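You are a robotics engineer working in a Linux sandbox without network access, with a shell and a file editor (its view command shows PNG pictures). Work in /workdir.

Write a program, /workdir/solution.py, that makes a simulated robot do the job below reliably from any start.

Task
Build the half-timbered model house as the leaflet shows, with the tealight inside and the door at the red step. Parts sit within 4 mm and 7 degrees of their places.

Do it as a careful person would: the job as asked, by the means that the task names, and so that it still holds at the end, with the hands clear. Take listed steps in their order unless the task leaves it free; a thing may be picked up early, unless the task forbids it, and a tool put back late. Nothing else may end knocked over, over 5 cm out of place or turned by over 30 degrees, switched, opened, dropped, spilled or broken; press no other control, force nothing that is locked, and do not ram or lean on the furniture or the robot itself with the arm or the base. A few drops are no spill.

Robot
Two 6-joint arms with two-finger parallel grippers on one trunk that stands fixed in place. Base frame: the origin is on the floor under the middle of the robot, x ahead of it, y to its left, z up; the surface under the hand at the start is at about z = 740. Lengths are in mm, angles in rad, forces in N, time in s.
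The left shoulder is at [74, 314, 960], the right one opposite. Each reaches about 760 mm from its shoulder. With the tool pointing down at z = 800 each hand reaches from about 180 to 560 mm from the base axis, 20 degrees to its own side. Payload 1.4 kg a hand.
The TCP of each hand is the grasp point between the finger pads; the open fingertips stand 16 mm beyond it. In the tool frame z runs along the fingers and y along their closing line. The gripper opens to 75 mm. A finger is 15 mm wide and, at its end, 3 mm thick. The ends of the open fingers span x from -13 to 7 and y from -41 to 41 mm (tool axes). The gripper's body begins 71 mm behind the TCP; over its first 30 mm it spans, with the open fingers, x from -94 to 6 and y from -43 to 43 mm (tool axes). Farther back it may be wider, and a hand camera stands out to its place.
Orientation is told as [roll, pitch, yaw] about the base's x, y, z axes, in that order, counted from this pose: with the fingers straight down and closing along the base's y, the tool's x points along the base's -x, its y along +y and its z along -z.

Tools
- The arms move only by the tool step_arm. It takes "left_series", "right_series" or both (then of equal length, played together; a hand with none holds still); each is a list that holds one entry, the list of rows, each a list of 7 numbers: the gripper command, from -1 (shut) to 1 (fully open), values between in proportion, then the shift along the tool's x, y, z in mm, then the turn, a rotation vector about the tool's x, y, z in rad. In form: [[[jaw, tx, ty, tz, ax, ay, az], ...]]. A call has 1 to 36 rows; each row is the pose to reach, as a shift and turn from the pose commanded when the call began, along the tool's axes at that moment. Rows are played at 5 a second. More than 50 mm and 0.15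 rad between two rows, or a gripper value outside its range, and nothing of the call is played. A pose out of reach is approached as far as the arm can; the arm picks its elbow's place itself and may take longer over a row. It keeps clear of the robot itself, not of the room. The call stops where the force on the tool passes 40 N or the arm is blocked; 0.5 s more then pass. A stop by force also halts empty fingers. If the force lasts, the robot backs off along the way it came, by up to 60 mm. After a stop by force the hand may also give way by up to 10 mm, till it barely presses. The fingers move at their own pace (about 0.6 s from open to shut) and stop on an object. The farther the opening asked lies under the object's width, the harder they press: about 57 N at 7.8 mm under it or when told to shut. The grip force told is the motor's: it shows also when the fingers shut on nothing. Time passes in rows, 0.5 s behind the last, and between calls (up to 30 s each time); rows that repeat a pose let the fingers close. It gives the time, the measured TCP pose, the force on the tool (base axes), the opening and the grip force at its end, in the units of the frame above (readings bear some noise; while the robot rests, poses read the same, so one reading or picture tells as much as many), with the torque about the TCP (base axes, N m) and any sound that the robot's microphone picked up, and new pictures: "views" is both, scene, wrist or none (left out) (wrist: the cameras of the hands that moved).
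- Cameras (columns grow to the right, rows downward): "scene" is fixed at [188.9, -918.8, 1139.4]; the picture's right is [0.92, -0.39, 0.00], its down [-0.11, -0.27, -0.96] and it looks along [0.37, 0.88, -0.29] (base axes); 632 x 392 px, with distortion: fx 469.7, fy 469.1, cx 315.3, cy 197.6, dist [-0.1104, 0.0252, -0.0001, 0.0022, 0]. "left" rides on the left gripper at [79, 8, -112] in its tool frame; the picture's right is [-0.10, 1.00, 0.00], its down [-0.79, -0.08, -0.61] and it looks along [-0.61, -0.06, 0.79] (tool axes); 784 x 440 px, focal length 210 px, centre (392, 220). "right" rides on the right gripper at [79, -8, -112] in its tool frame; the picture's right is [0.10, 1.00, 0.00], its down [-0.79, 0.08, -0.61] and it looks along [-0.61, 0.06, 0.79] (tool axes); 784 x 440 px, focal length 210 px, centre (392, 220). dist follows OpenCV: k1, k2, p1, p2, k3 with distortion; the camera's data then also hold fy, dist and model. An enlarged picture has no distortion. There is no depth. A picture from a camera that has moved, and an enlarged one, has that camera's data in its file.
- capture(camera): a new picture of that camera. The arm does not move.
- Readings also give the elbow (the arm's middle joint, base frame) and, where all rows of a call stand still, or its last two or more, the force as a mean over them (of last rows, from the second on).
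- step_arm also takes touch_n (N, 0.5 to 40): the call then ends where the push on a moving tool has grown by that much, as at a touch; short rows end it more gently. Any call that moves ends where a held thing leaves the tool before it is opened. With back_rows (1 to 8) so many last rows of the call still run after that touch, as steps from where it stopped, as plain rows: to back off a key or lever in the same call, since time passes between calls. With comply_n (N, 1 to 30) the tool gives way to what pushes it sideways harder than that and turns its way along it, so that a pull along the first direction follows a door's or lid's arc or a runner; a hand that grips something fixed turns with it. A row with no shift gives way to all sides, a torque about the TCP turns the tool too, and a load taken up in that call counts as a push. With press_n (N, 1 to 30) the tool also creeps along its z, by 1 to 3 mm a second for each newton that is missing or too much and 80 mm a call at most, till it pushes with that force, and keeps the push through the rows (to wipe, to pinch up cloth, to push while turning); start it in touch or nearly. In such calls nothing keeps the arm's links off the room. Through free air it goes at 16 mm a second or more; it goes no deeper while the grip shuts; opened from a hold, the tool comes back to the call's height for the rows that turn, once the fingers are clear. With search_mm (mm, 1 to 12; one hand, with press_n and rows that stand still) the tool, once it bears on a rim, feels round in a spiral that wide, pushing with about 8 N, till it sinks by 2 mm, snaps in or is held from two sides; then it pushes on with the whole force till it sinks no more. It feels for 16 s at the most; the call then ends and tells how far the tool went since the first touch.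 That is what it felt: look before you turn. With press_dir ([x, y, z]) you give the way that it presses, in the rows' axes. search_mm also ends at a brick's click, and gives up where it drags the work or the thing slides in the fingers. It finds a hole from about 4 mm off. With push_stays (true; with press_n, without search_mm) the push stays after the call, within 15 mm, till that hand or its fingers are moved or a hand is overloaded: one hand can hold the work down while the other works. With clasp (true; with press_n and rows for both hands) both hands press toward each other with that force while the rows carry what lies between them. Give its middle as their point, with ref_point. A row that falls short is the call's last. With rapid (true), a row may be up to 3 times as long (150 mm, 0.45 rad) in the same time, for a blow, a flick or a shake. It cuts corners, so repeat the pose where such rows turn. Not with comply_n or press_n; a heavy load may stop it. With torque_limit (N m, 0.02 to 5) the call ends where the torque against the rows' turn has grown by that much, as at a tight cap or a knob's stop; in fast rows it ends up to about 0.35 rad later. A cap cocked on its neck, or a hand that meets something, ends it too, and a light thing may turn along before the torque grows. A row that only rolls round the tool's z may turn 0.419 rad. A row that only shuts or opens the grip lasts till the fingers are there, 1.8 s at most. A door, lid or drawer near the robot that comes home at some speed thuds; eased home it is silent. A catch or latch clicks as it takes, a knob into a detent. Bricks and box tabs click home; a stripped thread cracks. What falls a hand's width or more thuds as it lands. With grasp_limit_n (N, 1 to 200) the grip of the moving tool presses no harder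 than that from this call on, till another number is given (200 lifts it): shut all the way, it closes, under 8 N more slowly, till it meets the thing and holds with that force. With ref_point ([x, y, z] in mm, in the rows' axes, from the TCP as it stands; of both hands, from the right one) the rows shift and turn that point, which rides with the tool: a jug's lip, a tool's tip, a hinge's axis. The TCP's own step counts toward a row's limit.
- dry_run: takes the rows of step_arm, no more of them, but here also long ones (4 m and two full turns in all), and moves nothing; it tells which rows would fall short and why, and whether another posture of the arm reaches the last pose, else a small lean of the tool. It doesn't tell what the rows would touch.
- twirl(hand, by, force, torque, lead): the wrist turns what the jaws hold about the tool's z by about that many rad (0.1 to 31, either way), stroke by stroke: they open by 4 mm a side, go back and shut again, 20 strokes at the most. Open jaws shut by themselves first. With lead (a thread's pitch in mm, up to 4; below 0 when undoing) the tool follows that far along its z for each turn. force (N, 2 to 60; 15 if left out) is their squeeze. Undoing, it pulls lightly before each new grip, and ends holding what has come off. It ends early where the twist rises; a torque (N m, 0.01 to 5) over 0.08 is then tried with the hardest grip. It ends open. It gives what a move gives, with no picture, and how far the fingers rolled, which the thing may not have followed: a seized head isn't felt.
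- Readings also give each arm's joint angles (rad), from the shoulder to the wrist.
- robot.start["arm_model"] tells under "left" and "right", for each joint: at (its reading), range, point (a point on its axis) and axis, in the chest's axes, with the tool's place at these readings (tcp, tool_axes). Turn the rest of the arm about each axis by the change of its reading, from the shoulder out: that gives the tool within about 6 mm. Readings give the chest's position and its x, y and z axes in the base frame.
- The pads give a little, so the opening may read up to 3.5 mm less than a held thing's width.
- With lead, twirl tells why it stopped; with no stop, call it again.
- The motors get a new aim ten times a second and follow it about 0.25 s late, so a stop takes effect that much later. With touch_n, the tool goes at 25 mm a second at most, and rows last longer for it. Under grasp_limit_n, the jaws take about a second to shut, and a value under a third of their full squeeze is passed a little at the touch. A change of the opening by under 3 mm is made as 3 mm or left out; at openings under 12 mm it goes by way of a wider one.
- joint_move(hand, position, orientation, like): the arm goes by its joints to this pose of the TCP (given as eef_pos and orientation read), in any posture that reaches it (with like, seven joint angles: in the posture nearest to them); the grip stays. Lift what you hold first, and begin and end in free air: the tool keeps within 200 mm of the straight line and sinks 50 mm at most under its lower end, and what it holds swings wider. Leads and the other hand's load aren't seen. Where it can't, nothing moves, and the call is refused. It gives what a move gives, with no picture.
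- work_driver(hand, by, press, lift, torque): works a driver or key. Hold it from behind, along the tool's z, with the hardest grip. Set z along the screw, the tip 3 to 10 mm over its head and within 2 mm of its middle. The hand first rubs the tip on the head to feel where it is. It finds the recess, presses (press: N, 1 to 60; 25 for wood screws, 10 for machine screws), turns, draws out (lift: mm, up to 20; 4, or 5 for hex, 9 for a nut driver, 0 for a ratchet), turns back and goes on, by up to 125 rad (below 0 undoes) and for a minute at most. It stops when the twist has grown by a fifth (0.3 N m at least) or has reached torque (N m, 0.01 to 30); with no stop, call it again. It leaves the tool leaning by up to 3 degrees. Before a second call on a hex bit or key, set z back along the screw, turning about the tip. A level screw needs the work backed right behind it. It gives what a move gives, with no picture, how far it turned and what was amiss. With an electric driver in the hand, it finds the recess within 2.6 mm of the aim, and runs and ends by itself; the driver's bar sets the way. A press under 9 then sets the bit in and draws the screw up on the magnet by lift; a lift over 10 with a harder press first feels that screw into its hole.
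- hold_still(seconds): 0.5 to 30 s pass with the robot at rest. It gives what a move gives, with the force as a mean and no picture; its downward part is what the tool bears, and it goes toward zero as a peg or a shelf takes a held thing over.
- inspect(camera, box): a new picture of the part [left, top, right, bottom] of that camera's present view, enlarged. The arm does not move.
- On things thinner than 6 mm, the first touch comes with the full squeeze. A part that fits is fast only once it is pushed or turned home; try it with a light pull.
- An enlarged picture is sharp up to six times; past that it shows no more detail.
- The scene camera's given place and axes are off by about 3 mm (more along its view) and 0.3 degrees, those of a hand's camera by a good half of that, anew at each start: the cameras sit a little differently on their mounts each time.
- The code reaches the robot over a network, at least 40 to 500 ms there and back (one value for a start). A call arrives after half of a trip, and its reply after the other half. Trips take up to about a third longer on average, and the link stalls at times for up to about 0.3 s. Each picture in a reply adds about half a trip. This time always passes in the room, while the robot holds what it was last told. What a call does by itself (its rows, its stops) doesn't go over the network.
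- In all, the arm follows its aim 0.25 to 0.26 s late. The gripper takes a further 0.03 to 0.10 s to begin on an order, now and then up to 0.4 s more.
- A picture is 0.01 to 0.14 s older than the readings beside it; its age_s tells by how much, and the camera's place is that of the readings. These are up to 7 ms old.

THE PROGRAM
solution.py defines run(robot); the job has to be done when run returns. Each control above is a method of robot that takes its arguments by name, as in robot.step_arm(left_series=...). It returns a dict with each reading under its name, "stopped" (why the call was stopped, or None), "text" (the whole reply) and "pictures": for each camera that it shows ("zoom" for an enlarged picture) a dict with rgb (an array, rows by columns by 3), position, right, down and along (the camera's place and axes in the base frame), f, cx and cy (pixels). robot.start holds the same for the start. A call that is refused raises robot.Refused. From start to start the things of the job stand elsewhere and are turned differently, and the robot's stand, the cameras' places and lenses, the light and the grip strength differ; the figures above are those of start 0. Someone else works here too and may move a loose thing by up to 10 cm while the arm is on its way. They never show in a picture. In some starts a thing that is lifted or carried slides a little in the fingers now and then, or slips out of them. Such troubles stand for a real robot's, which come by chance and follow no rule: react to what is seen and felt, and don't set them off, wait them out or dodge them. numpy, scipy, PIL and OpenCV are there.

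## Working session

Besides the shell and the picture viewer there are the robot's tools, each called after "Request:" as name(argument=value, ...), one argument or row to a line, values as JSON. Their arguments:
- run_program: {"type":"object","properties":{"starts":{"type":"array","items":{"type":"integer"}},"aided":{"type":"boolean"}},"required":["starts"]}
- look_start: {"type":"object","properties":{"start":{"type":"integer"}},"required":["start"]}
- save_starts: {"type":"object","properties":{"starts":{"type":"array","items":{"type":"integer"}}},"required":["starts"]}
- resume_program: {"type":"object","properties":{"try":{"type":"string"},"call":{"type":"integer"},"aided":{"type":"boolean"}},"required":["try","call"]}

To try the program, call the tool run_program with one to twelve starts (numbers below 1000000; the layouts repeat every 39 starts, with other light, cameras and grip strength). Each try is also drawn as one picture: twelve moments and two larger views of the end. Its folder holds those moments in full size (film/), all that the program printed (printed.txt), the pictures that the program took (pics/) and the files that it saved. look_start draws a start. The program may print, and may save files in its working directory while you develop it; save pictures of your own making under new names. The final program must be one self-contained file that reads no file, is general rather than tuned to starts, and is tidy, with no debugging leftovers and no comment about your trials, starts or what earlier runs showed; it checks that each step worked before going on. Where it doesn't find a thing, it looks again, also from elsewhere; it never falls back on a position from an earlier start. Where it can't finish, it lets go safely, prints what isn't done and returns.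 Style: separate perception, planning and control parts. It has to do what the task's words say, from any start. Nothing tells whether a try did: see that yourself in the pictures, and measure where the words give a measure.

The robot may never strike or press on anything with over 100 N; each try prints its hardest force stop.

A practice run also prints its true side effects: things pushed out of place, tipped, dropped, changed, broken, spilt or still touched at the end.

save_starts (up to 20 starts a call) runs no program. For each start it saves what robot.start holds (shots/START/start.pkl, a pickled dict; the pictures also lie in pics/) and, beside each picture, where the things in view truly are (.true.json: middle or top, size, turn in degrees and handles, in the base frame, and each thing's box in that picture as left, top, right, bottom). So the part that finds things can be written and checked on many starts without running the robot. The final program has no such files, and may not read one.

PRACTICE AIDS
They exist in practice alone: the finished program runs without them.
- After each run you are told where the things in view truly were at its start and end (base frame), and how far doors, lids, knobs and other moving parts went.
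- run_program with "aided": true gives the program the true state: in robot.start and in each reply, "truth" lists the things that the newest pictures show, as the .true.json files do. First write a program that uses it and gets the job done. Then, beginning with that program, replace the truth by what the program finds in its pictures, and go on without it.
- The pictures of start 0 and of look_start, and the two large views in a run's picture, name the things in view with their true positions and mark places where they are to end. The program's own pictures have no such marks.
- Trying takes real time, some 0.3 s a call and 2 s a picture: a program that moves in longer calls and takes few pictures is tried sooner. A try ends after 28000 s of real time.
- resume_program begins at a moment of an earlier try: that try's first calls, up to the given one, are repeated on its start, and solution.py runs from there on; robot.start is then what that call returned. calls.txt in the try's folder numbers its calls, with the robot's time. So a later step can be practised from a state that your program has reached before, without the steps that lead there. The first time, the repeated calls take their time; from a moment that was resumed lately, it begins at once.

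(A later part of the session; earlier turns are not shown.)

```bash
cd /workdir && cat src/20_parts.py src/45_sight.py
```

```text
# ======================================================================
# The kit: what each part looks like, where it can be held, where it goes
# ======================================================================

COLOURS = {
    "unknown": (0, 0, 0), "hand": (30, 30, 30), "table": (70, 86, 64), "wood": (150, 115, 76),
    "stone": (82, 77, 71), "red": (108, 40, 31), "brass": (110, 78, 20), "dark": (14, 11, 9),
    "timber": (52, 37, 29), "plaster": (135, 130, 118), "brick": (104, 62, 45),
    "green": (40, 80, 55), "blue": (38, 67, 117), "yellow": (157, 137, 71), "wax": (135, 129, 111),
}
(UNKNOWN, HAND, TABLE, WOOD, STONE, RED, BRASS, DARK, TIMBER, PLASTER, BRICK, GREEN, BLUE,
 YELLOW, WAX) = range(len(COLOURS))

TABLE_Z = 740.0
BOARD_Z = 24.0
FRAME_Z = BOARD_Z + 78.0
GABLE_Z = FRAME_Z + 15.0
RIDGE_Z = GABLE_Z + 66.0
CHIMNEY_Z = RIDGE_Z + 22.0
SOCKETS = [(x, y) for x in (-75, 0, 75) for y in (-45, 45)]
ROOT_HALF = np.sqrt(0.5)
MAKESHIFT = 3.1


class Kind:
    """A kind of thing.

    A hold is a pad point, the closing direction, the width and a cost; from MAKESHIFT on, it only does
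    for moving the thing about the table. A shove is the point where a fingertip goes, the way that it
    pushes, the height of the wall that it meets, and how high up that wall it may touch; with no wall,
    it presses on the top and drags. The falls are the turns by which the thing can come to lie on a
    side, and the slack is how far the closing fingers can turn it on the table.
    """

    def __init__(self, name, solids, hull=None, turns=1, holds=(), depth=0.0, stand=0.0, weight=0.2, shoves=(), falls=(),
                 slack=30 * DEG):
        self.name, self.weight, self.shoves, self.falls, self.slack = name, weight, shoves, falls, slack
        self.shape = Shape(solids, round_about_z=turns > 4)
        self.hull = self.shape if hull is None else Shape(hull)
        self.turns = [flat_pose(0, 0, 0, 2 * np.pi * k / turns) for k in range(turns)]
        self.holds = holds
        self.depth = depth  # how far it is guided, along its own z, on the way into its place
        self.stand = stand  # height of its origin over the table when it stands upright
        self.slender = bool(falls) and self.hull.high[2] > 60
        self.leanings = [rot_exp(rot_log(falls[0]) * share) for share in (0.28, 0.5, 0.84) if self.slender]

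    def lying(self, turn, floor):
        """Its pose when it lies turned like this on a floor, with its middle over the origin."""
        return pose(np.r_[-(turn @ self.shape.middle)[:2], floor - (self.hull.corners @ turn[2]).min()], turn)


def bar(a, b, width):
    """The outline of a strip between two points."""
    a, b = np.array(a, float), np.array(b, float)
    side = unit(np.array([a[1] - b[1], b[0] - a[0]])) * width / 2
    return [a - side, b - side, b + side, a + side]


def shoves_around(half_x, half_y, along_x, along_y, floor, wall, highest=np.inf, askew=(0.0,)):
    """Shoves against the four walls of a rectangle."""
    return [(point, heading + turn, wall, highest) for turn in askew for s in (-1, 1) for point, heading in
            [((x, s * half_y, floor), -s * np.pi / 2) for x in along_x]
            + [((s * half_x, y, floor), (s + 1) * np.pi / 2) for y in along_y]]


def drags_from(points, turns=(-90, -60, -30, 0, 30, 60, 90)):
    """Drags from points on a top, and from those opposite, away from the middle."""
    return [((s * x, s * y, z), np.arctan2(s * y, s * x) + turn * DEG, 0, np.inf) for x, y, z in points for s in (-1, 1) for turn in turns]


def side_falls(count):
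    return [rot_y(np.pi / 2) @ rot_z(k * np.pi / 2) for k in range(count)]


def shallow_holds(z, aside, width, cost):
    """Holds near each face of a square upright, for the fingertips alone."""
    return [((-s * aside * np.sin(angle), s * aside * np.cos(angle), z), angle, width, cost)
            for angle in (0, np.pi / 2) for s in (-1, 1)]


def plinth_kind():
    hull = [block(-104.5, 104.5, -74.6, 74.6, 0, 12, STONE), block(-88, 88, -58, 58, 12, BOARD_Z, WOOD),
            block(-59.8, -15.2, -72.8, -58, 12, 20.5, RED)]
    outer, inner = circle(22.8, sides=14), circle(20, sides=14)
    ring = [prism([outer[k - 1], outer[k], inner[k], inner[k - 1]], BOARD_Z, 27.3, BRASS) for k in range(14)]
    holes = [block(x - 6.45, x + 6.45, y - 6.45, y + 6.45, BOARD_Z - 0.3, BOARD_Z + 0.02, DARK)
             for x, y in SOCKETS]
    shoves = [(point, *rest) for point, *rest in shoves_around(88, 58, (-73, -40, 0, 40, 73), (-43, 0, 43), 12, 12, askew=(-0.2, 0.2))
              if not (point[1] == -58 and -70 < point[0] < -5)]
    return Kind("plinth", hull + ring + holes, hull + [prism(circle(23.1, sides=8), BOARD_Z, 28, BRASS)],
                weight=12.0, shoves=shoves)


def tealight_kind():
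    body = prism(circle(19, sides=32), 0, 18.2, WAX)
    flame = [taper(circle(2.9, sides=10), circle(3.9, sides=10), 18.2, 22.5, BRASS),
             taper(circle(3.9, sides=10), circle(1.1, sides=10), 22.5, 32.5, BRASS)]
    hull = [prism(circle(18.8, sides=12), 0, 18.2, WAX), block(-3.5, 3.5, -3.5, 3.5, 18.2, 33, BRASS)]
    holds = [((0, 0, z), angle, 38, cost) for angle in np.arange(12) * np.pi / 12
             for z, cost in ((16.0, 0.0), (19.0, 0.6))]
    shoves = [((-19 * np.cos(angle), -19 * np.sin(angle), 9), angle, 9, 9) for angle in np.arange(24) * np.pi / 12]
    return Kind("tealight", [body] + flame, hull, 12, holds, 3.0, shoves=shoves, falls=side_falls(1), slack=0.0)


def post_kind(name, peg, corner):
    if corner:
        body = [(-10, 6, -10, 6), (6, 10, -10, -3.6), (-10, -3.6, 6, 10), (3.6, 10, 3.6, 10)]
    else:
        body = [(-6, 6, -3.6, 3.6), (-10, 10, 3.6, 10), (-10, 10, -10, -3.6)]
    tenon = block(-5.8, 5.8, -5.8, 5.8, -11, 0, TIMBER)
    top = 78 + peg
    solids = [block(*sides, 0, 78, TIMBER) for sides in body] + [
        tenon, prism(circle(3.9, sides=12), 78, top - 2, WOOD),
        taper(circle(3.9, sides=12), circle(2.7, sides=12), top - 2, top, WOOD)]
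    hull = [block(-10, 10, -10, 10, 0, 78, TIMBER), tenon, prism(circle(4, sides=6), 78, top, WOOD)]
    holds = [((0, 0, z), angle, 20, cost) for angle in (0, np.pi / 2) for z, cost in ((60, 0.0), (68, 0.2))]
    holds += shallow_holds(60, 5, 20, 1.5) + [((0, 0, z), angle, 20, MAKESHIFT) for angle in (0, np.pi / 2) for z in (14, 36)]
    return Kind(name, solids, hull, 1 if corner else 2, holds, 11.0, 11.0, falls=side_falls(4 if corner else 2))


def panel_kind(name, half, ground, prints):
    solids = [block(-half, half, -2.98, 2.98, 0, 77, WOOD), block(0.02 - half, half - 0.02, -3, 3, 0.02, 76.98, ground)]
    solids += [prism(outline, -3.01 - 0.01 * k, 3.01 + 0.01 * k, colour, 1)
               for k, (outline, colour) in enumerate(prints)]
    holds = [((x, 0, z), np.pi / 2, 6, abs(x) / 40 + cost) for x in (0, -8, 8, -15, 15)
             for z, cost in ((62, 0.0), (69, 0.4))]
    holds += [((0, y, z), 0, 2 * half, MAKESHIFT) for y in (-8.5, 8.5) for z in (44, 64) if 2 * half < 65]
    return Kind(name, solids, [block(-half, half, -3, 3, 0, 77, ground)], 2, holds, 78.0, falls=[rot_x(np.pi / 2)])


def braces(half):
    return [(bar((-half * side, 2.5), (half * side, 74.5), 6.8), TIMBER) for side in (-1, 1)]


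def frame_kind():
    beams = [block(-85, 85, 35, 55, 0, 14.8, TIMBER), block(-85, 85, -55, -35, 0, 14.8, TIMBER)]
    beams += [block(x - 10, x + 10, -35, 35, 0, 14.8, TIMBER) for x in (-75, 0, 75)]
    holes = [prism(circle(4.75, x, y, 12), 14.5, 14.82, DARK) for x, y in SOCKETS]
    holds = [((0, y, z), 0, 20, abs(y) / 20 + cost) for y in (0, -12, 12) for z, cost in ((11.5, 0.0), (14.5, 0.6))]
    shoves = shoves_around(85, 55, (-65, 0, 65), (-35, 35), 2, 13) + shoves_around(-65, -35, (-37, 37), (0,), 2, 13)
    return Kind("timber frame", beams + holes, beams, 2, holds, 25.0, weight=1.1, shoves=shoves)


def gable_kind():
    beam = block(-10, 10, -80, 80, 0, 12, TIMBER)
    wall = prism([(-70, 12), (70, 12), (16, 66), (-16, 66)], -4, 4, PLASTER, 0)
    extras, prints = [], [rectangle(-3.6, 3.6, 12, 65.98), rectangle(-40, 40, 34, 39.8)]
    for s in (-1, 1):
        extras.append(prism([(7.7 * s, 66), (16 * s, 66), (7.7 * s, 74.1)], -4, 4, TIMBER, 0))
        extras.append(prism([(70.7 * s, 12), (80 * s, 12), (76.3 * s, 17.6)], -6, 6, TIMBER, 0))
        prints.append([(60.3 * s, 12), (69.9 * s, 12), (15.9 * s, 65.98), (6.3 * s, 65.98)])
    prints = [prism(outline, -4.02, 4.02, TIMBER, 0) for outline in prints]
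    holds = [((0, y, z), 0, 8, cost) for y, z, cost in ((0, 50, 0.0), (0, 58, 0.3), (-20, 48, 0.9), (20, 48, 0.9))]
    shoves = shoves_around(10, 80, (0,), (-74, 74), 2, 16, 9)
    return Kind("gable", [beam, wall] + extras + prints, [beam, wall] + extras, 2, holds, 10.0, weight=0.7, shoves=shoves, slack=45 * DEG)


def ridge_kind():
    hull = [block(-100, 100, -6.9, 6.9, 0, 22, TIMBER),
            taper(rectangle(-69, 69, -6.8, 6.8), rectangle(-70.4, 70.4, -6.8, 6.8), -6, 0, TIMBER),
            block(-3.8, 3.8, -3.8, 3.8, 22, 31.7, WOOD)]
    holds = [((0, 0, z), np.pi / 2, 13.8, cost) for z, cost in ((12, 0.0), (17, 0.3))]
    holds += [((x, 0, 15), np.pi / 2, 13.8, 1.6) for x in (-30, 30)]
    holds += [((x, 0, 17), np.pi / 2, 13.8, 2.6) for x in (-50, 50)]
    holds += [((0, 0, z), 0, 7.6, MAKESHIFT) for z in (32, 34.5)]
    shoves = shoves_around(0, 6.9, (-60, -30, 30, 60), (), -4, 26, 6) + shoves_around(100, 6.9, (-88, 88), (0,), 2, 20, 12)
    return Kind("ridge beam", hull, hull, 2, holds, 8.1, 6.0, 0.5, shoves, slack=45 * DEG)


def roof_kind():
    def at(x, up, back=0.0):
        """A point of the dormer, up its front and back from it."""
        return x, -25.6 + ROOT_HALF * (up + back), 6 + ROOT_HALF * (up - back)

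    def pane(half, low, high, proud, colour):
        outline = rectangle(-half, half, low, high)
        return Solid([at(*p, -proud) for p in outline], [at(*p, 0.2) for p in outline], colour)

    front = [(-13.1, 29.5), (13.1, 29.5), (0, 41.6)]
    hull = [block(-100, 100, -42.95, 42.95, 0, 6, RED),
            prism([at(0, 0)[1:], at(0, 29.5)[1:], at(0, 29.5, 29.5)[1:]], -13.1, 13.1, PLASTER, 0),
            Solid([at(*p, 0.05) for p in front], [at(*p, p[1]) for p in front], RED)]
    hull += [block(x - 4, x + 4, -26, 26, -5, 0, WOOD) for x in (-65.5, 65.5)]
    prints = [Solid([at(*p) for p in front], [at(*p, 0.05) for p in front], PLASTER),
              pane(7.8, 7.7, 27.4, 0.02, TIMBER), pane(6.0, 9.5, 25.6, 0.04, YELLOW)]
    holds = [((0, -4.7, z), 0, 26.2, cost) for z, cost in ((16.5, 0.0), (19, 0.4), (21, 1.0))]
    shoves = shoves_around(100, 43, (-85, -45, 0, 45, 85), (-28, 0, 28), -2, 8) + drags_from([(58, 0, 6)])
    return Kind("roof half", hull + prints, hull, 1, holds, 7.5, 5.0, 0.9, shoves)


def chimney_kind():
    solids = [block(-11.8, 11.8, -11.8, 11.8, 0, 34.5, BRICK), block(-13.7, 13.7, -13.7, 13.7, 34.5, 37.5, STONE)]
    holds = [((0, 0, z), angle, 27.4, cost) for angle in (0, np.pi / 2) for z, cost in ((31, 0.0), (36, 0.3))]
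    return Kind("chimney", solids, solids, 4, holds + shallow_holds(37, 9, 27.4, 1.0), 9.7, weight=0.1,
                shoves=shoves_around(12, 12, (-4, 4), (-4, 4), 6, 31, 6), falls=side_falls(1))


PLINTH, TEALIGHT, FRAME = plinth_kind(), tealight_kind(), frame_kind()
GABLE, RIDGE, ROOF, CHIMNEY = gable_kind(), ridge_kind(), roof_kind(), chimney_kind()
CORNER_POST, WALL_POST = post_kind("corner post", 25, True), post_kind("wall post", 13, False)
PLASTER_PANEL = panel_kind("plaster panel", 30.9, PLASTER,
                           braces(28.5) + [(rectangle(-30.85, 30.85, 35.4, 41.6), TIMBER)])
BRICK_PANEL = panel_kind("brick panel", 38.45, BRICK, braces(36))
DOOR_PANEL = panel_kind("door panel", 30.9, PLASTER,
                        [(rectangle(-21, 21, 0.1, 66.7), TIMBER), (rectangle(-18, 18, 0.1, 63.4), GREEN)])
WINDOW_PANEL = panel_kind("window panel", 30.9, PLASTER,
                          [(rectangle(-24.7, 24.7, 25.5, 64), BLUE), (rectangle(-12.5, 12.5, 28.5, 61.5), YELLOW),
                           (rectangle(-30.85, 30.85, 20.5, 25.5), TIMBER)])
POST_RACK = Kind("post rack", [block(-75, 75, -48, 48, 0, 16.7, WOOD)])
PANEL_RACK = Kind("panel rack", [block(-100, 100, -61, 61, 0, 16.7, WOOD)])
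RACK_DEPTH = 13.0
BOARD_TOPS = {POST_RACK: 16.7, PANEL_RACK: 16.7, PLINTH: BOARD_Z}
LOPSIDED = (PLINTH, ROOF, POST_RACK)  # these look nearly the same when turned half round
TABLE_TOP = Shape([block(-3000, 3000, -3000, 3000, TABLE_Z - 30, TABLE_Z, TABLE)])

RACKED = {
    POST_RACK: [(kind, flat_pose(x, y, 17, yaw * DEG)) for kind, x, y, yaw in (
        (CORNER_POST, -52, 26, 0), (CORNER_POST, 0, 26, -90), (CORNER_POST, 52, 26, 0),
        (CORNER_POST, -52, -26, -90), (WALL_POST, 0, -26, 0), (WALL_POST, 52, -26, -90))],
    PANEL_RACK: [(kind, pose((x, y, 4))) for kind, x, y in (
        (DOOR_PANEL, -54, -46), (WINDOW_PANEL, 54, -46), (PLASTER_PANEL, -54, 0),
        (PLASTER_PANEL, 54, 0), (BRICK_PANEL, -54, 46), (BRICK_PANEL, 54, 46))],
}


def roof_seat(yaw):
    """A roof half lies on the gables' slopes with its eave against their stops."""
    eave = pose((0, -70.3, GABLE_Z + 11.7), rot_x(45 * DEG))
    return flat_pose(0, 0, 0, yaw) @ eave @ pose((0, 42.95, 0))


# The parts that a part rests on, and the points on them that decide where it goes.
CARRIERS = {
    GABLE: (FRAME, [(x, y, 15) for x, y in SOCKETS]),
    RIDGE: (GABLE, [(0, 0, 66)]),
    ROOF: (GABLE, [(0, 0, 45)]),
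    CHIMNEY: (RIDGE, [(-4, 0, 28), (4, 0, 28)]),
}
PEG_TOPS = (103.0, 91.0)  # a panel passes these on its way down to the grooves
ENTRY_SHIFTS = {ROOF: (0.0, 2.2)}  # where the way in lies beside the place itself
SIDE_PLAY = {ROOF: 2.7}  # farther aside than this, a runner rides on a gable

# The leaflet's steps: the parts of each, with their places on the plinth.
LEAFLET = [
    [(TEALIGHT, pose((0, 0, BOARD_Z)))],
    [(CORNER_POST, flat_pose(x, y, BOARD_Z, yaw * DEG))
     for x, y, yaw in ((-75, -45, 0), (75, -45, 90), (75, 45, 180), (-75, 45, -90))],
    [(WALL_POST, pose((0, y, BOARD_Z))) for y in (-45, 45)],
    [(PLASTER_PANEL, pose((x, 45, BOARD_Z))) for x in (-37.5, 37.5)],
    [(BRICK_PANEL, flat_pose(x, 0, BOARD_Z, 90 * DEG)) for x in (-75, 75)],
    [(WINDOW_PANEL, pose((37.5, -45, BOARD_Z))), (DOOR_PANEL, pose((-37.5, -45, BOARD_Z)))],
    [(FRAME, pose((0, 0, FRAME_Z)))],
    [(GABLE, pose((x, 0, GABLE_Z))) for x in (-75, 75)],
    [(RIDGE, pose((0, 0, RIDGE_Z)))],
    [(ROOF, roof_seat(yaw)) for yaw in (0, np.pi)],
    [(CHIMNEY, pose((0, 0, CHIMNEY_Z)))],
]
# ======================================================================
# Perception: keeping the world up to date from the hands' cameras
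# ======================================================================

WORK_AREA = np.array([[110.0, -700.0], [950.0, 800.0]])
NO_FIT, POOR_FIT, GOOD_FIT, SURE_FIT = 0.33, 0.4, 0.5, 0.62
GOOD_MATCH = 0.3


def in_work_area(points):
    return ((points[:, :2] > WORK_AREA[0]) & (points[:, :2] < WORK_AREA[1])).all(-1)


class View:
    """A picture from a hand's camera, with the readings that belong to it."""

    def __init__(self, picture, hand):
        self.picture, self.hand = picture, hand
        self.readings = hand.read_joints, hand.opening
        if hand.tint is None:
            hand.tint = table_tint(self.picture)

    def colours(self):
        return ColourView(self.picture, self.hand.tint)


class Sight:
    def __init__(self, world):
        self.world = world

    @contextlib.contextmanager
    def through(self, view):
        """Puts the hand where it was for this view, and gives its camera."""
        now = view.hand.read_joints, view.hand.opening
        self.world.take_readings(view.hand, *view.readings)
        yield view.hand.camera
        self.world.take_readings(view.hand, *now)

    def bodies(self, camera, without=()):
        """The robot and the known things, posed in a camera's frame."""
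        back = inverse(camera.pose)
        out = [(thing.kind.shape, back @ thing.pose) for thing in self.world.things if thing not in without]
        for hand in self.world.hands:
            out += [(shape, back @ hand.pose @ place) for shape, place in hand_bodies(hand.opening, FINGER_SHADES)
                    if shape is not CAMERA_MOUNT or camera is not hand.camera]
            out += [(LINK_BALL, back @ pose(centre)) for centre in link_balls(chain(hand.joints, hand.side)[0])[:-2]]
        return out + [(STAND, back)]

    def fit(self, view, thing, covariance=None):
        """Fits a thing, with all that stands on it, to a view."""
        camera = view.hand.camera
        if covariance is None:
            covariance = 1.5 * self.world.doubt(thing, camera) + spread([0.4] * 3, [0.3 * DEG] * 3)
        others = self.bodies(camera, [thing] + self.world.riders(thing)) + [(TABLE_TOP, inverse(camera.pose))]
        return fit_edges(view.picture, self.world.group(thing), inverse(camera.pose) @ thing.pose, covariance, others)

    def follow(self, view, thing, leeway=None, least=GOOD_FIT, margin=0.07):
        """Measures a thing near where it is believed to be, or within some leeway.

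        Tells whether it is there; None if too little of it shows.
        """
        with self.through(view) as camera:
            fit = self.fit(view, thing)
            fewest = 90 if least >= SURE_FIT else 30
            if fit.count < fewest:
                return None
            if leeway is not None:
                wide = self.fit(view, thing, self.world.doubt(thing, camera) + leeway + spread([0.4] * 3, [0.3 * DEG] * 3))
                if wide.count >= fewest and wide.quality > max(fit.quality + margin, least):
                    self.world.loosen(thing, leeway)
                    fit = wide
            if fit.quality < least:
                return False
            self.world.absorb_fit(thing, camera, fit)
        return True

    def is_gone(self, views, thing):
        """Whether much of a thing should show in the views, and doesn't."""
        fits = []
        for view in views:
            with self.through(view):
                fits.append(self.fit(view, thing))
            if fits[-1].count >= 90 and fits[-1].quality > NO_FIT:
                return False
        return max(fit.count for fit in fits) >= 150

    def candidates(self, view, thing, templates, allowed, boards):
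        with self.through(view) as camera:
            known = self.bodies(camera, [thing] + self.world.riders(thing) + boards)
            floors = [(board.kind.shape, inverse(camera.pose) @ board.pose) for board in boards]
            view.colours.aim(camera.pose, silhouette(view.picture, known, 2), silhouette(view.picture, floors, 2))
            return [(score, place, view) for template in templates
                    for score, place in view.colours.search(template, allowed)]

    def try_candidate(self, view, thing, place):
        """Fits a thing near a pose that its colours suggest; also gives the match of its colours there."""
        with self.through(view) as camera:
            self.world.reset(thing, None, place, lying_doubt(thing.kind, place))
            covariance = self.world.doubt(thing, camera)
            middle = thing.kind.shape.middle
            ray = unit(middle - apply(inverse(place), camera.pose[:3, 3]))
            across = (np.eye(3) - np.outer(ray, ray)) @ np.c_[np.eye(3), -skew(middle)]
            told = np.vstack([across / 4.0, np.r_[0, 0, 0, place[2, :3]] * thing.kind.shape.radius / 5.0])
            return self.fit(view, thing, np.linalg.inv(np.linalg.inv(covariance) + told.T @ told))

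    def has_room(self, view, thing, fit):
        """Whether a thing can be where a fit puts it, without reaching into others."""
        with self.through(view) as camera:
            others = [Body(each.kind.hull, each.pose) for each in self.world.things
                      if each.known and thing not in (each, each.support) and each.support not in self.world.hands]
            place = camera.pose @ fit.place
        if any(body.shape.depths(apply(body.back @ place, thing.kind.shape.middle)[None]).min() < 0 for body in others):
            return False
        return clearance([(thing.kind.hull, np.eye(4))], place[None], others, -5) >= -5

    def find(self, views, thing, allowed=in_work_area, boards=()):
        """Searches the views for a thing on the table, and tells whether it was found.

        With boards, it may also have fallen over, against something or onto one of them.
        """
        kind, before = thing.kind, (thing.support, thing.place)
        floors = {TABLE_Z} | {TABLE_Z + BOARD_TOPS[board.kind] for board in boards}
        templates = [Template(self.world.group(thing), kind.lying(turn, floor), 2 * np.pi / (len(kind.turns) if turn[2, 2] > 0.99 else 1))
                     for turn in [np.eye(3), *([*kind.falls, *kind.leanings] if boards else ())] for floor in sorted(floors)]
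        found = [each for view in views for each in self.candidates(view, thing, templates, allowed, list(boards))]
        found.sort(key=lambda each: -each[0])
        best = (0.0,)
        for score, place, view in found[:10 + len(templates)]:
            if score < GOOD_MATCH * (0.85 if boards else 1) or score + 0.7 < best[0]:
                break
            for turn in (0, np.pi)[:1 + (kind in LOPSIDED)]:
                turned = place @ pose(rotation=rot_z(turn))
                fit = self.try_candidate(view, thing, turned)
                good = fit.quality > GOOD_FIT if place[2, 2] > 0.99 else fit.quality > SURE_FIT and fit.count > 60
                if good and score + fit.quality > best[0] and self.has_room(view, thing, fit):
                    best = score + fit.quality, turned, view, fit
        if len(best) == 1:
            self.world.reset(thing, *before, ON_TABLE)
            return False
        _, place, view, fit = best
        with self.through(view) as camera:
            self.world.reset(thing, None, place, lying_doubt(kind, place))
            self.world.absorb_fit(thing, camera, fit)
        for other in views:
            if other is not view:
                self.follow(other, thing, least=GOOD_FIT + 0.1)
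        return True

    def pick_turn(self, views, thing, turns):
        """Turns a thing about its own z to where it explains the most edges."""
        place, merits = thing.place, np.zeros(len(turns))
        for (number, turn), view in itertools.product(enumerate(turns), views):
            thing.place = place @ pose(rotation=rot_z(turn))
            with self.through(view):
                edges = self.fit(view, thing, spread([0.8] * 3, [1 * DEG] * 3)).edges
            merits[number] += 0 if edges is None else edges.pitch * (edges.found - 0.3).sum() / view.picture.f
        self.world.reset(thing, thing.support, place @ pose(rotation=rot_z(turns[merits.argmax()])), spread([1.5] * 3, [2 * DEG] * 3))


class Camera:
    """Takes enlarged pictures with a hand's camera."""

    def __init__(self, arm):
        self.arm, self.robot, self.world, self.hand = arm, arm.robot, arm.world, arm.hand
        self.full = Picture(self.robot.start["pictures"][self.hand.name])
        self.mount = inverse(forward(self.hand.read_joints, self.hand.side)) @ self.full.told
        self.hand.camera = self.world.add_camera(self.hand, self.mount, spread([2] * 3, [0.2 * DEG] * 3))

    def view(self, box):
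        self.arm.come_to_rest()
        picture = Picture(self.robot.inspect(camera=self.hand.name, box=[int(edge) for edge in box])["pictures"]["zoom"])
        self.world.take_readings(self.hand, joints_for(picture.told @ inverse(self.mount), self.hand.side), self.hand.opening)
        return View(picture, self.hand)

    def wide_view(self):
        width, height = self.full.size
        return self.view(np.array([0.194, 0, 0.806, 0.614]) * (width, height, width, height))

    def view_of(self, points, margin=12.0):
        """A view that just holds some points, with a margin in mm."""
        local = apply(inverse(self.hand.camera.pose), points)
        local[:, 2] = np.maximum(local[:, 2], 30)
        pixels, rims = self.full.project(local), self.full.f * margin / local[:, 2:]
        low, high = np.maximum((pixels - rims).min(0), 0), np.minimum((pixels + rims).max(0), self.full.size)
        half = self.full.size / 2 * np.clip(((high - low) / self.full.size).max(), 1 / 6, 1)
        middle = np.clip((low + high) / 2, half, self.full.size - half)
        return self.view(np.r_[middle - half, middle + half])
```

```bash
cd /workdir && cat src/55_plan.py
```

```text
# ======================================================================
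# Planning: which hand takes a part how, and the ways to and from it
# ======================================================================

LEANS = np.r_[-70:-40:5, -40:40:10, 40:71:5] * DEG
SIDE_LEANS = np.r_[-90, -80, 80, 90] * DEG  # for parts that can come to lie on a side
SLACK_TURNS = np.array([-45, -30, -15, 15, 30, 45]) * DEG  # the closing fingers turn a loose part
SLACK_TILTS = np.array([-9, -6, -3, 3, 6, 9]) * DEG  # a racked part gives way in its slot
REGRASP_COST = 2.5
OUT_OF_REACH = 12.0  # what a place costs at which a hand can't work
ENTRY_GAP = 3.0
HAND_CORNERS = np.vstack([PALM.corners, CAMERA_MOUNT.corners])


class Goal:
    """A pose for a part on a support (None: the table), which guides it over the given depth."""

    def __init__(self, support, place, depth, final=False):
        self.support, self.place, self.depth, self.final = support, place, depth, final

    @property
    def pose(self):
        return self.place if self.support is None else self.support.pose @ self.place

    @property
    def way_out(self):
        return self.pose[:3, 2] if self.depth else UP

    def variants(self, kind):
        return [Goal(self.support, self.place @ turn, self.depth, self.final) for turn in kind.turns]


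class Grips:
    """Ways to hold a kind of part: the tool's poses in the part's frame, with widths and costs."""

    def __init__(self, kind):
        rows = [(point, angle - np.pi / 2 + flip, lean, width, cost)
                for point, angle, width, cost in kind.holds for flip in (0, np.pi)
                for lean in np.r_[LEANS, SIDE_LEANS if kind.falls and width > 10 else []]]
        self.pads, rolls, leans, self.widths, self.costs = (np.array(column, float) for column in zip(*rows))
        turns = rot_z(rolls) @ rot_y(leans) @ FINGERS_DOWN
        self.tools = pose(self.pads - PAD * turns[:, :, 2], turns)
        self.bearings = np.unique(np.round(np.c_[rolls, leans], 3), axis=0, return_inverse=True)[1].ravel()
        self.makeshift = self.costs >= MAKESHIFT
        self.usual = (np.round(leans / DEG) % 10 == 0) & (self.costs < 0.39)
        self.plain = self.usual & (np.round(leans / DEG) % 20 == 0) & (np.round(rolls / DEG) % 45 == 0)
        self.costs += 0.7 * np.minimum(np.abs(leans) / (45 * DEG), 1.6) ** 2


grips_for = functools.cache(Grips)


def guided_depth(thing):
    """How far a thing has to be drawn out of where it is."""
    if thing.support is None:
        return 0.0
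    return thing.kind.depth if thing.support.kind is PLINTH else RACK_DEPTH


def slack_turns(kind):
    """The angles by which the closing fingers may have to turn a loose part, with their costs."""
    return [(0.0, 0.0)] + [(angle, 1.5 + 4.2 * (abs(angle) / kind.slack) ** 1.4) for angle in SLACK_TURNS if abs(angle) < kind.slack + DEG]


def posture_costs(hand, tools, margin=0.0):
    """The cost of reaching each tool pose; infinite where the arm can't."""
    q = joints_for(tools, hand.side)
    costs = np.full(q.shape[:-1], np.inf)
    near = joint_room(q) > -0.12
    q = q[near]
    room = joint_room(q - hand.error_at(q)) - margin
    costs[near] = np.where(room > 0, 1.5 * np.maximum(1 - room / 0.4, 0) ** 2 + 0.4 * (q[:, 4] - np.pi / 2) ** 2, np.inf)
    return costs


def free_height(depth):
    """About how far a part that is guided over this depth has to rise to be carried off."""
    return depth + (45 if depth > 50 else 18)


def station_costs(room, tools, ways, depth):
    """Rough costs of working at these tool poses, with a part that is guided along the ways."""
    costs = posture_costs(room.hand, shifted(tools, ways * free_height(depth)))
    near = np.isfinite(costs)
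    corners = apply(tools[near], HAND_CORNERS)
    clear = (corners[..., 2] - look_up(room.heights, corners)).min(-1) > 0
    clear &= room.link_headroom(chain(joints_for(tools[near], room.hand.side), room.hand.side)[0]) > -8
    costs[near] = np.where(clear, (costs[near] + posture_costs(room.hand, tools[near])) / 2, np.inf)
    return costs


def costs_at_rests(room, kind, rests, wanted, slack=0.0):
    """Rough costs of working at each rest with each of the wanted grips."""
    places = np.reshape([rest.pose for rest in rests], (-1, 1, 4, 4))
    places = pose(places[..., :3, 3], rot_z(slack) @ places[..., :3, :3])
    return station_costs(room, places @ grips_for(kind).tools[wanted], UP, 0)


def least_at_rests(rooms, kind, rests, grip_costs):
    """The least rough cost at each rest, given what each grip costs with each hand."""
    return np.hstack([costs_at_rests(room, kind, rests, np.isfinite(costs)) + costs[np.isfinite(costs)]
                      for room, costs in zip(rooms, grip_costs)]).min(1, initial=np.inf)


class Leg:
    """Corners of a way from a station into free air, as shifts of the tool, and the hand's opening on it."""

    def __init__(self, cost=np.inf, corners=(), opening=FULL_OPENING):
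        self.cost, self.corners, self.opening = cost, corners, opening


def empty_leg(room, part, tool, openings, stick=()):
    """The best way for the hand, bare or with a stick, to a part that stands in the room, or away from it."""
    across = tool[:3, 1]
    upward = UP if stick else unit(UP - across * across[2])
    directions = [-tool[:3, 2]] + ([upward] if upward @ tool[:3, 2] > -0.97 else [])
    best, crowded = Leg(), room.including(part)
    for (opening, cost), direction in itertools.product(openings, directions):
        bodies = hand_bodies(opening)
        ends, rest = bodies[:2] + list(stick), bodies[2:]
        way = cost < best.cost and crowded.way_to_free_air(tool, np.zeros(3), direction, cover_of(ends + rest), 30)
        if not way:
            continue
        tools = shifted(tool, way[0][1::2])
        cost += np.linalg.norm(way[0][-1]) / 400
        cost += room.tightness(min(room.floor_clearance(rest, tools), clearance(rest, tools, crowded.bodies)), 3.5)
        if cost < best.cost and min(room.floor_clearance(ends, tools) + room.allowance, clearance(ends, tools, [part])) > 0.4:
            cost += room.tightness(clearance(ends, tools, room.bodies), 2.0)
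            if cost < best.cost:
                best = Leg(cost, [way[0][-1]], opening)
    return best


def laden_leg(room, kind, grip, width, tool, depth):
    """The best way for a hand with a part in it between free air and the part's seat."""
    held = [(kind.hull, inverse(grip))]
    movers = hand_bodies(width)
    out = (tool @ inverse(grip))[:3, 2] if depth else UP
    home = unit((arm_base(room.hand.side) - tool[:3, 3]) * [1, 1, 0])
    guided = out * (depth + ENTRY_GAP)
    for cost, direction in ((0.0, out), (0.2, unit(UP + 0.5 * home)), (0.4, unit(UP + 1.5 * home))):
        way = room.way_to_free_air(tool, guided, direction, cover_of(movers + held), 10)
        if not way:
            continue
        offsets, entry = way
        tools = shifted(tool, offsets)
        if cost and clearance(held, tools[entry + 1::2], room.bodies) < 1.2:
            continue
        cost += room.tightness(min(room.floor_clearance(movers[2:], tools[:1]), clearance(movers[2:], tools[::2], room.bodies)), 3.5)
        cost += room.tightness(clearance(movers[:2], tools[::2], room.bodies), 2.0)
        if np.isfinite(cost):
            return Leg(cost, [guided, offsets[-1]], width)
    return Leg()


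class Taking:
    """A hand takes a part: the grip that it ends with, and the tool's pose on the part as it lies."""

    def __init__(self, room, kind, place, depth, grip, station, width, cost):
        self.hand, self.grip, self.station, self.width = room.hand, grip, station, width
        tool = place @ station
        slack = gap(grip, station)[1]
        gaps = (FULL_OPENING,) if slack > 12 * DEG else (24, 14)
        self.approach = empty_leg(room, Body(kind.hull, place), tool,
                                  [(min(width + extra, FULL_OPENING), 0.6 * k) for k, extra in enumerate(gaps)])
        self.lift = laden_leg(room, kind, grip, width, tool, depth) if np.isfinite(self.approach.cost) else Leg()
        self.cost = cost + self.approach.cost + self.lift.cost


class Setting:
    """A hand sets a part down at a goal."""

    def __init__(self, room, kind, goal, grip, width, cost=0.0):
        self.hand, self.goal, self.grip = room.hand, goal, grip
        tool = goal.pose @ grip
        self.entry = laden_leg(room, kind, grip, width, tool, goal.depth)
        openings = [(min(width + extra, FULL_OPENING), 0.4 * k) for k, extra in enumerate((18, 11))]
        self.retreat = empty_leg(room, Body(kind.hull, goal.pose), tool, openings) if np.isfinite(self.entry.cost) else Leg()
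        self.cost = cost + self.entry.cost + self.retreat.cost


class Takings:
    """All ways for one hand to take a part that lies at a given pose, checked only when asked for."""

    def __init__(self, room, kind, place, depth, slack=True):
        self.room, self.kind, self.place, self.depth = room, kind, place, depth
        self.grips = grips = grips_for(kind)
        tweaks = [(rot_exp(place[2, :3] * angle), cost) for angle, cost in slack_turns(kind) if slack and depth == 0 or not angle]
        if slack and depth == RACK_DEPTH:
            along = np.cross(grips.tools[:, :3, 1], UP)
            tweaks += [(Rotation.from_rotvec(along * angle).as_matrix(), 0.3 + (angle / (4.5 * DEG)) ** 2) for angle in SLACK_TILTS]
        self.stations = np.array([turned_about(grips.tools, grips.pads, turn) for turn, _ in tweaks])
        self.rough = station_costs(room, place @ self.stations, place[:3, 2] if depth else UP, depth)
        self.rough += grips.costs + np.array([cost for _, cost in tweaks])[:, None]
        self.costs = self.rough.min(0)
        self.checked = {}

    def check(self, number):
        """The best real taking with this grip; its cost replaces the rough one."""
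        if number not in self.checked:
            grips = self.grips
            tries = [Taking(self.room, self.kind, self.place, self.depth, grips.tools[number], self.stations[k, number],
                            grips.widths[number], self.rough[k, number])
                     for k in np.argsort(self.rough[:, number])[:2] if np.isfinite(self.rough[k, number])]
            self.checked[number] = min(tries, key=lambda each: each.cost)
            self.costs[number] = self.checked[number].cost
        return self.checked[number]

    def least_cost(self, most=6):
        for _ in range(most):
            if np.isinf(self.costs.min()) or self.costs.argmin() in self.checked:
                break
            self.check(self.costs.argmin())
        return min((each.cost for each in self.checked.values()), default=np.inf)

    def narrowed(self):
        """Drops all grips but some of different bearings that pass the check, and gives the costs."""
        costs, bearings = np.full_like(self.costs, np.inf), set()
        for number in np.argsort(self.costs)[:np.isfinite(self.costs).sum()]:
            if len(bearings) == 20 or len(self.checked) > (70 if self.place[2, 2] > 0.99 else 400):
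                break
            if self.grips.bearings[number] not in bearings and np.isfinite(self.check(number).cost):
                costs[number] = self.costs[number]
                bearings.add(self.grips.bearings[number])
        self.costs = costs
        return costs


class Settings:
    """All ways for one hand to set a part down at a goal, checked only when asked for."""

    def __init__(self, room, kind, goal, wanted=slice(None)):
        self.room, self.kind, self.goals, self.grips = room, kind, goal.variants(kind), grips_for(kind)
        tools = np.array([each.pose for each in self.goals])[:, None] @ self.grips.tools[wanted]
        self.costs = np.full((len(self.goals), len(self.grips.tools)), np.inf)
        self.costs[:, wanted] = station_costs(room, tools, goal.way_out, goal.depth)
        self.costs[:, self.grips.makeshift & goal.final] = np.inf
        self.checked = {}

    def check(self, turn, number):
        if (turn, number) not in self.checked:
            self.checked[turn, number] = Setting(self.room, self.kind, self.goals[turn], self.grips.tools[number],
                                                 self.grips.widths[number], self.costs[turn, number])
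            self.costs[turn, number] = self.checked[turn, number].cost
        return self.checked[turn, number]

    def narrowed(self):
        """Drops all grips but some of different bearings that pass the check, and gives the least cost of each."""
        totals, costs, bearings = self.costs + self.grips.costs, np.full_like(self.costs, np.inf), set()
        for turn, number in zip(*np.unravel_index(np.argsort(totals, None)[:np.isfinite(totals).sum()], totals.shape)):
            if len(bearings) == 20 or len(self.checked) > 70:
                break
            if self.grips.bearings[number] not in bearings and np.isfinite(self.check(turn, number).cost):
                costs[turn, number] = self.costs[turn, number]
                bearings.add(self.grips.bearings[number])
        self.costs = costs
        return costs.min(0)


class Transfer:
    def __init__(self, taking=None, setting=None):
        self.taking, self.setting, self.thing = taking, setting, None
        self.cost = np.inf if taking is None else taking.cost + setting.cost


def rough_cost(pairs):
    return min((takings.costs + settings.costs).min() for takings, settings in pairs)


def best_transfer(pairs, most=60, limit=np.inf):
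    """The cheapest transfer among pairs of takings and settings of the same hand."""
    best = Transfer()
    for _ in range(most):
        totals = [takings.costs + settings.costs for takings, settings in pairs]
        pick = int(np.argmin([total.min() for total in totals]))
        if totals[pick].min() >= min(best.cost - 0.5, limit):
            break
        (takings, settings), (turn, number) = pairs[pick], np.unravel_index(totals[pick].argmin(), totals[pick].shape)
        if np.isfinite(takings.check(number).cost):
            best = min(best, Transfer(takings.check(number), settings.check(turn, number)), key=lambda each: each.cost)
    return best


class Planner:
    def __init__(self, world):
        self.world, self.ground, self.rng = world, None, np.random.default_rng(0)
        self.waiting = {}  # for each hand, the joint angles at which it waits while the other works
        self.allowance = 0.0

    def standing(self, without=()):
        """The robot's stand and the things, but for some; those in a hand or lost don't count."""
        return [Body(STAND, np.eye(4))] + [Body(thing.kind.hull, thing.pose) for thing in self.world.things
                                           if thing not in without and thing.support not in self.world.hands and thing.known]

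    def loose_parts(self):
        return [thing for thing in self.world.things if thing.support is None and thing.known and thing.kind.holds]

    def free_table(self, bodies, overhang):
        """How far each cell of the map lies from these bodies, from foreign things and from the table's edge."""
        return np.minimum(distance_within(Room(None, self.ground.heights, bodies).heights <= TABLE_Z),
                          self.ground.inland + overhang)

    def room(self, hand, without=(), other_joints=()):
        """The room for one hand, without some things; the other arm waits, or stands in each of the given postures."""
        other, = (each for each in self.world.hands if each is not hand)
        bodies = self.standing(without) + [Body(PILLAR, pose(arm_base(other.side)))]
        movers = [(HAND_BERTH, np.eye(4))] + [(thing.kind.hull, thing.place) for thing in self.world.riders(other)]
        for joints in other_joints or [self.waiting[other]]:
            points, _, tool = chain(joints, other.side)
            bodies += [Body(shape, tool @ inner) for shape, inner in movers]
            bodies += [Body(LINK_BERTH, pose(centre)) for centre in link_balls(points)]
        return Room(hand, self.ground.heights, bodies, allowance=self.allowance)

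    def takings(self, thing):
        return [Takings(self.room(hand, [thing]), thing.kind, thing.pose, guided_depth(thing)) for hand in self.world.hands]

    @staticmethod
    def pairs(all_takings, goal):
        return [(takings, Settings(takings.room, takings.kind, goal, np.isfinite(takings.costs))) for takings in all_takings]

    def next_transfer(self, things, goals):
        """Which of the like things to move next, toward which of the goals, and how; None if there is no way."""
        kind, takings = things[0].kind, [self.takings(thing) for thing in things]
        pairs = [[self.pairs(each, goal) for goal in goals] for each in takings]
        to_take = [min(OUT_OF_REACH, *(each.costs.min() for each in both)) for both in takings]
        to_set = [min(OUT_OF_REACH, *((Settings(each.room, kind, goal).costs + each.grips.costs).min() for each in takings[0]))
                  for goal in goals]
        rough = np.minimum([[rough_cost(each) for each in row] for row in pairs], np.add.outer(to_take, to_set) + 2 * REGRASP_COST)
        matched = sorted(zip(*linear_sum_assignment(rough ** 2)), key=lambda match: rough[match])
        best = Transfer()
        for i, j in matched:
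            transfer = best_transfer(pairs[i][j], limit=best.cost)
            if transfer.cost < best.cost:
                best, transfer.thing = transfer, things[i]
            if best.cost < 2 * REGRASP_COST:
                return best
        others = sorted(set(np.ndindex(rough.shape)) - set(matched), key=lambda match: rough[match])
        for i, j in matched + others[:4] * (best.thing is None):
            transfer = best_transfer(pairs[i][j])
            cost, transfer = min((transfer.cost, transfer), self.regrasp(things[i], takings[i], goals[j], best.cost), key=lambda each: each[0])
            if cost < best.cost:
                transfer.thing = things[i]
                return transfer
        return best if best.thing else None

    def rests_for(self, thing, bodies):
        """Goals at which a part can be left for a new grip: in a rack, upright on the table, or lying as it has fallen."""
        kind, loose = thing.kind, thing.support is None
        racks = [(rack, place) for rack in self.world.things for racked, place in RACKED.get(rack.kind, ())
                 if np.allclose(racked.hull.high[:2], kind.hull.high[:2]) and kind.depth == racked.depth]
        turns = np.arange(0, 4, 1 if kind.stand else 2) * np.pi / 2
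        rests = [Goal(rack, place @ pose(rotation=rot_z(turn)), RACK_DEPTH) for rack, place in racks for turn in turns
                 if all(gap(rider.place, place)[0] > 15 for rider in self.world.riders(rack) if rider is not thing)]
        if not racks or loose and not kind.stand:
            rests += self.table_rests(kind, bodies)
        if loose and thing.pose[2, 2] < 0.9 and kind.falls:
            sides = [fall @ turn[:3, :3] for fall in kind.falls for turn in kind.turns]
            rests += self.table_rests(kind, bodies, max(sides, key=lambda side: side[2] @ thing.pose[2, :3]))
        return rests

    def table_rests(self, kind, bodies, turn=np.eye(3)):
        """Free spots on the table, with as many in a narrow nook as in a like patch of open room."""
        free, count = self.free_table(bodies, 3), 80000
        places = pose(self.rng.uniform((200, -620, 0), (720, 620, 0), (count, 3)), rot_z(self.rng.uniform(-np.pi, np.pi, count)))
        places = places @ kind.lying(turn, TABLE_Z)
        places = places[look_up(free, apply(places, kind.hull.solids[0].corners)).min(1) > 15]
        _, patches, crowds = np.unique(np.round(spot_of(places) / 50), return_inverse=True, return_counts=True)
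        places = places[np.argsort(self.rng.random(len(places)) * crowds[patches])[:3000]]
        return [Goal(None, place, 0.0) for place in places[look_up(free, apply(places, kind.hull.cover)).min(1) > 15]]

    def shortlist(self, costs, count):
        """The numbers of some low costs: the lowest first, and then more and more widely picked ones."""
        luck = self.rng.gumbel(size=len(costs))
        picks = np.concatenate([np.argsort(costs - weight * luck)[:count // 3] for weight in (0, 0.3, 1)])
        return [number for number in dict.fromkeys(picks) if np.isfinite(costs[number])]

    def regrasp(self, thing, takings, goal, limit=np.inf):
        """The cost of reaching a goal by way of one rest, or else of a few, and the transfer to the first."""
        kind, rests = thing.kind, self.rests_for(thing, self.standing([thing]))
        grips, rooms = grips_for(kind), [each.room for each in takings]
        finals = [Settings(room, kind, goal) for room in rooms]
        there = least_at_rests(rooms, kind, rests, [each.narrowed() for each in takings])
        onward = least_at_rests(rooms, kind, rests, [each.narrowed() + grips.costs for each in finals]) + REGRASP_COST
        best = limit, Transfer()
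        for k in self.shortlist(there + onward, 18):
            if there[k] + onward[k] < best[0] - 1.5:
                first = best_transfer(self.pairs(takings, rests[k]), 12)
                second = [(Takings(each.room, kind, rests[k].pose, rests[k].depth, False), each) for each in finals]
                if first.cost < best[0]:
                    onward[k] = REGRASP_COST + best_transfer(second, 20).cost
                    best = min(best, (first.cost + onward[k], first), key=lambda each: each[0])
        if np.isinf(best[0]) and np.isfinite(there).any() and np.isfinite(onward).any():
            links = [np.hstack([costs_at_rests(room, kind, rests, grips.usual, angle) + grips.costs[grips.usual] / 2 for room in rooms])
                     + cost for angle, cost in slack_turns(kind)]
            leaving, coming = np.min(links, 0), links[0]
            onward = (leaving + (coming + onward[:, None]).min(0)).min(1) + REGRASP_COST
            for _ in range(2):
                onward = np.minimum(onward, (leaving + (coming + onward[:, None]).min(0)).min(1) + REGRASP_COST)
            for k in self.shortlist(there + onward, 45):
                first = best_transfer(self.pairs(takings, rests[k]), 12)
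                if np.isfinite(first.cost):
                    return first.cost + onward[k], first
        return best

    def clearing(self, thing, kept_free):
        """A transfer that takes a part off some room that is needed, to where it is easy to take again."""
        kind, takings = thing.kind, self.takings(thing)
        grips, rests = grips_for(kind), self.rests_for(thing, self.standing([thing]) + kept_free)
        later = [each.room.including(kept_free[-1]) for each in takings]
        there = least_at_rests([each.room for each in takings], kind, rests, [each.narrowed() for each in takings])
        again = least_at_rests(later, kind, rests, [np.where(grips.plain, grips.costs, np.inf)] * 2)
        best = Transfer()
        for k in self.shortlist(there + np.minimum(again, 8), 12):
            transfer = best_transfer(self.pairs(takings, rests[k]), 12)
            if transfer.cost < best.cost:
                transfer.cost += min(Takings(room, kind, transfer.setting.goal.pose, 0.0, False).least_cost() for room in later)
                best = min(best, transfer, key=lambda each: each.cost)
        best.thing = thing
        return best if np.isfinite(best.cost) else None

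    def setting_for(self, hand, thing, goals):
        """The best way to set down a held thing as it now sits in the fingers."""
        room, grip = self.room(hand), inverse(thing.place)
        costs = np.array([station_costs(room, (goal.pose @ grip)[None], goal.way_out, goal.depth)[0] for goal in goals])
        tries = [Setting(room, thing.kind, goals[k], grip, hand.opening, costs[k]) for k in self.shortlist(costs, 24)]
        return min((each for each in tries if np.isfinite(each.cost)), key=lambda each: each.cost, default=None)
```

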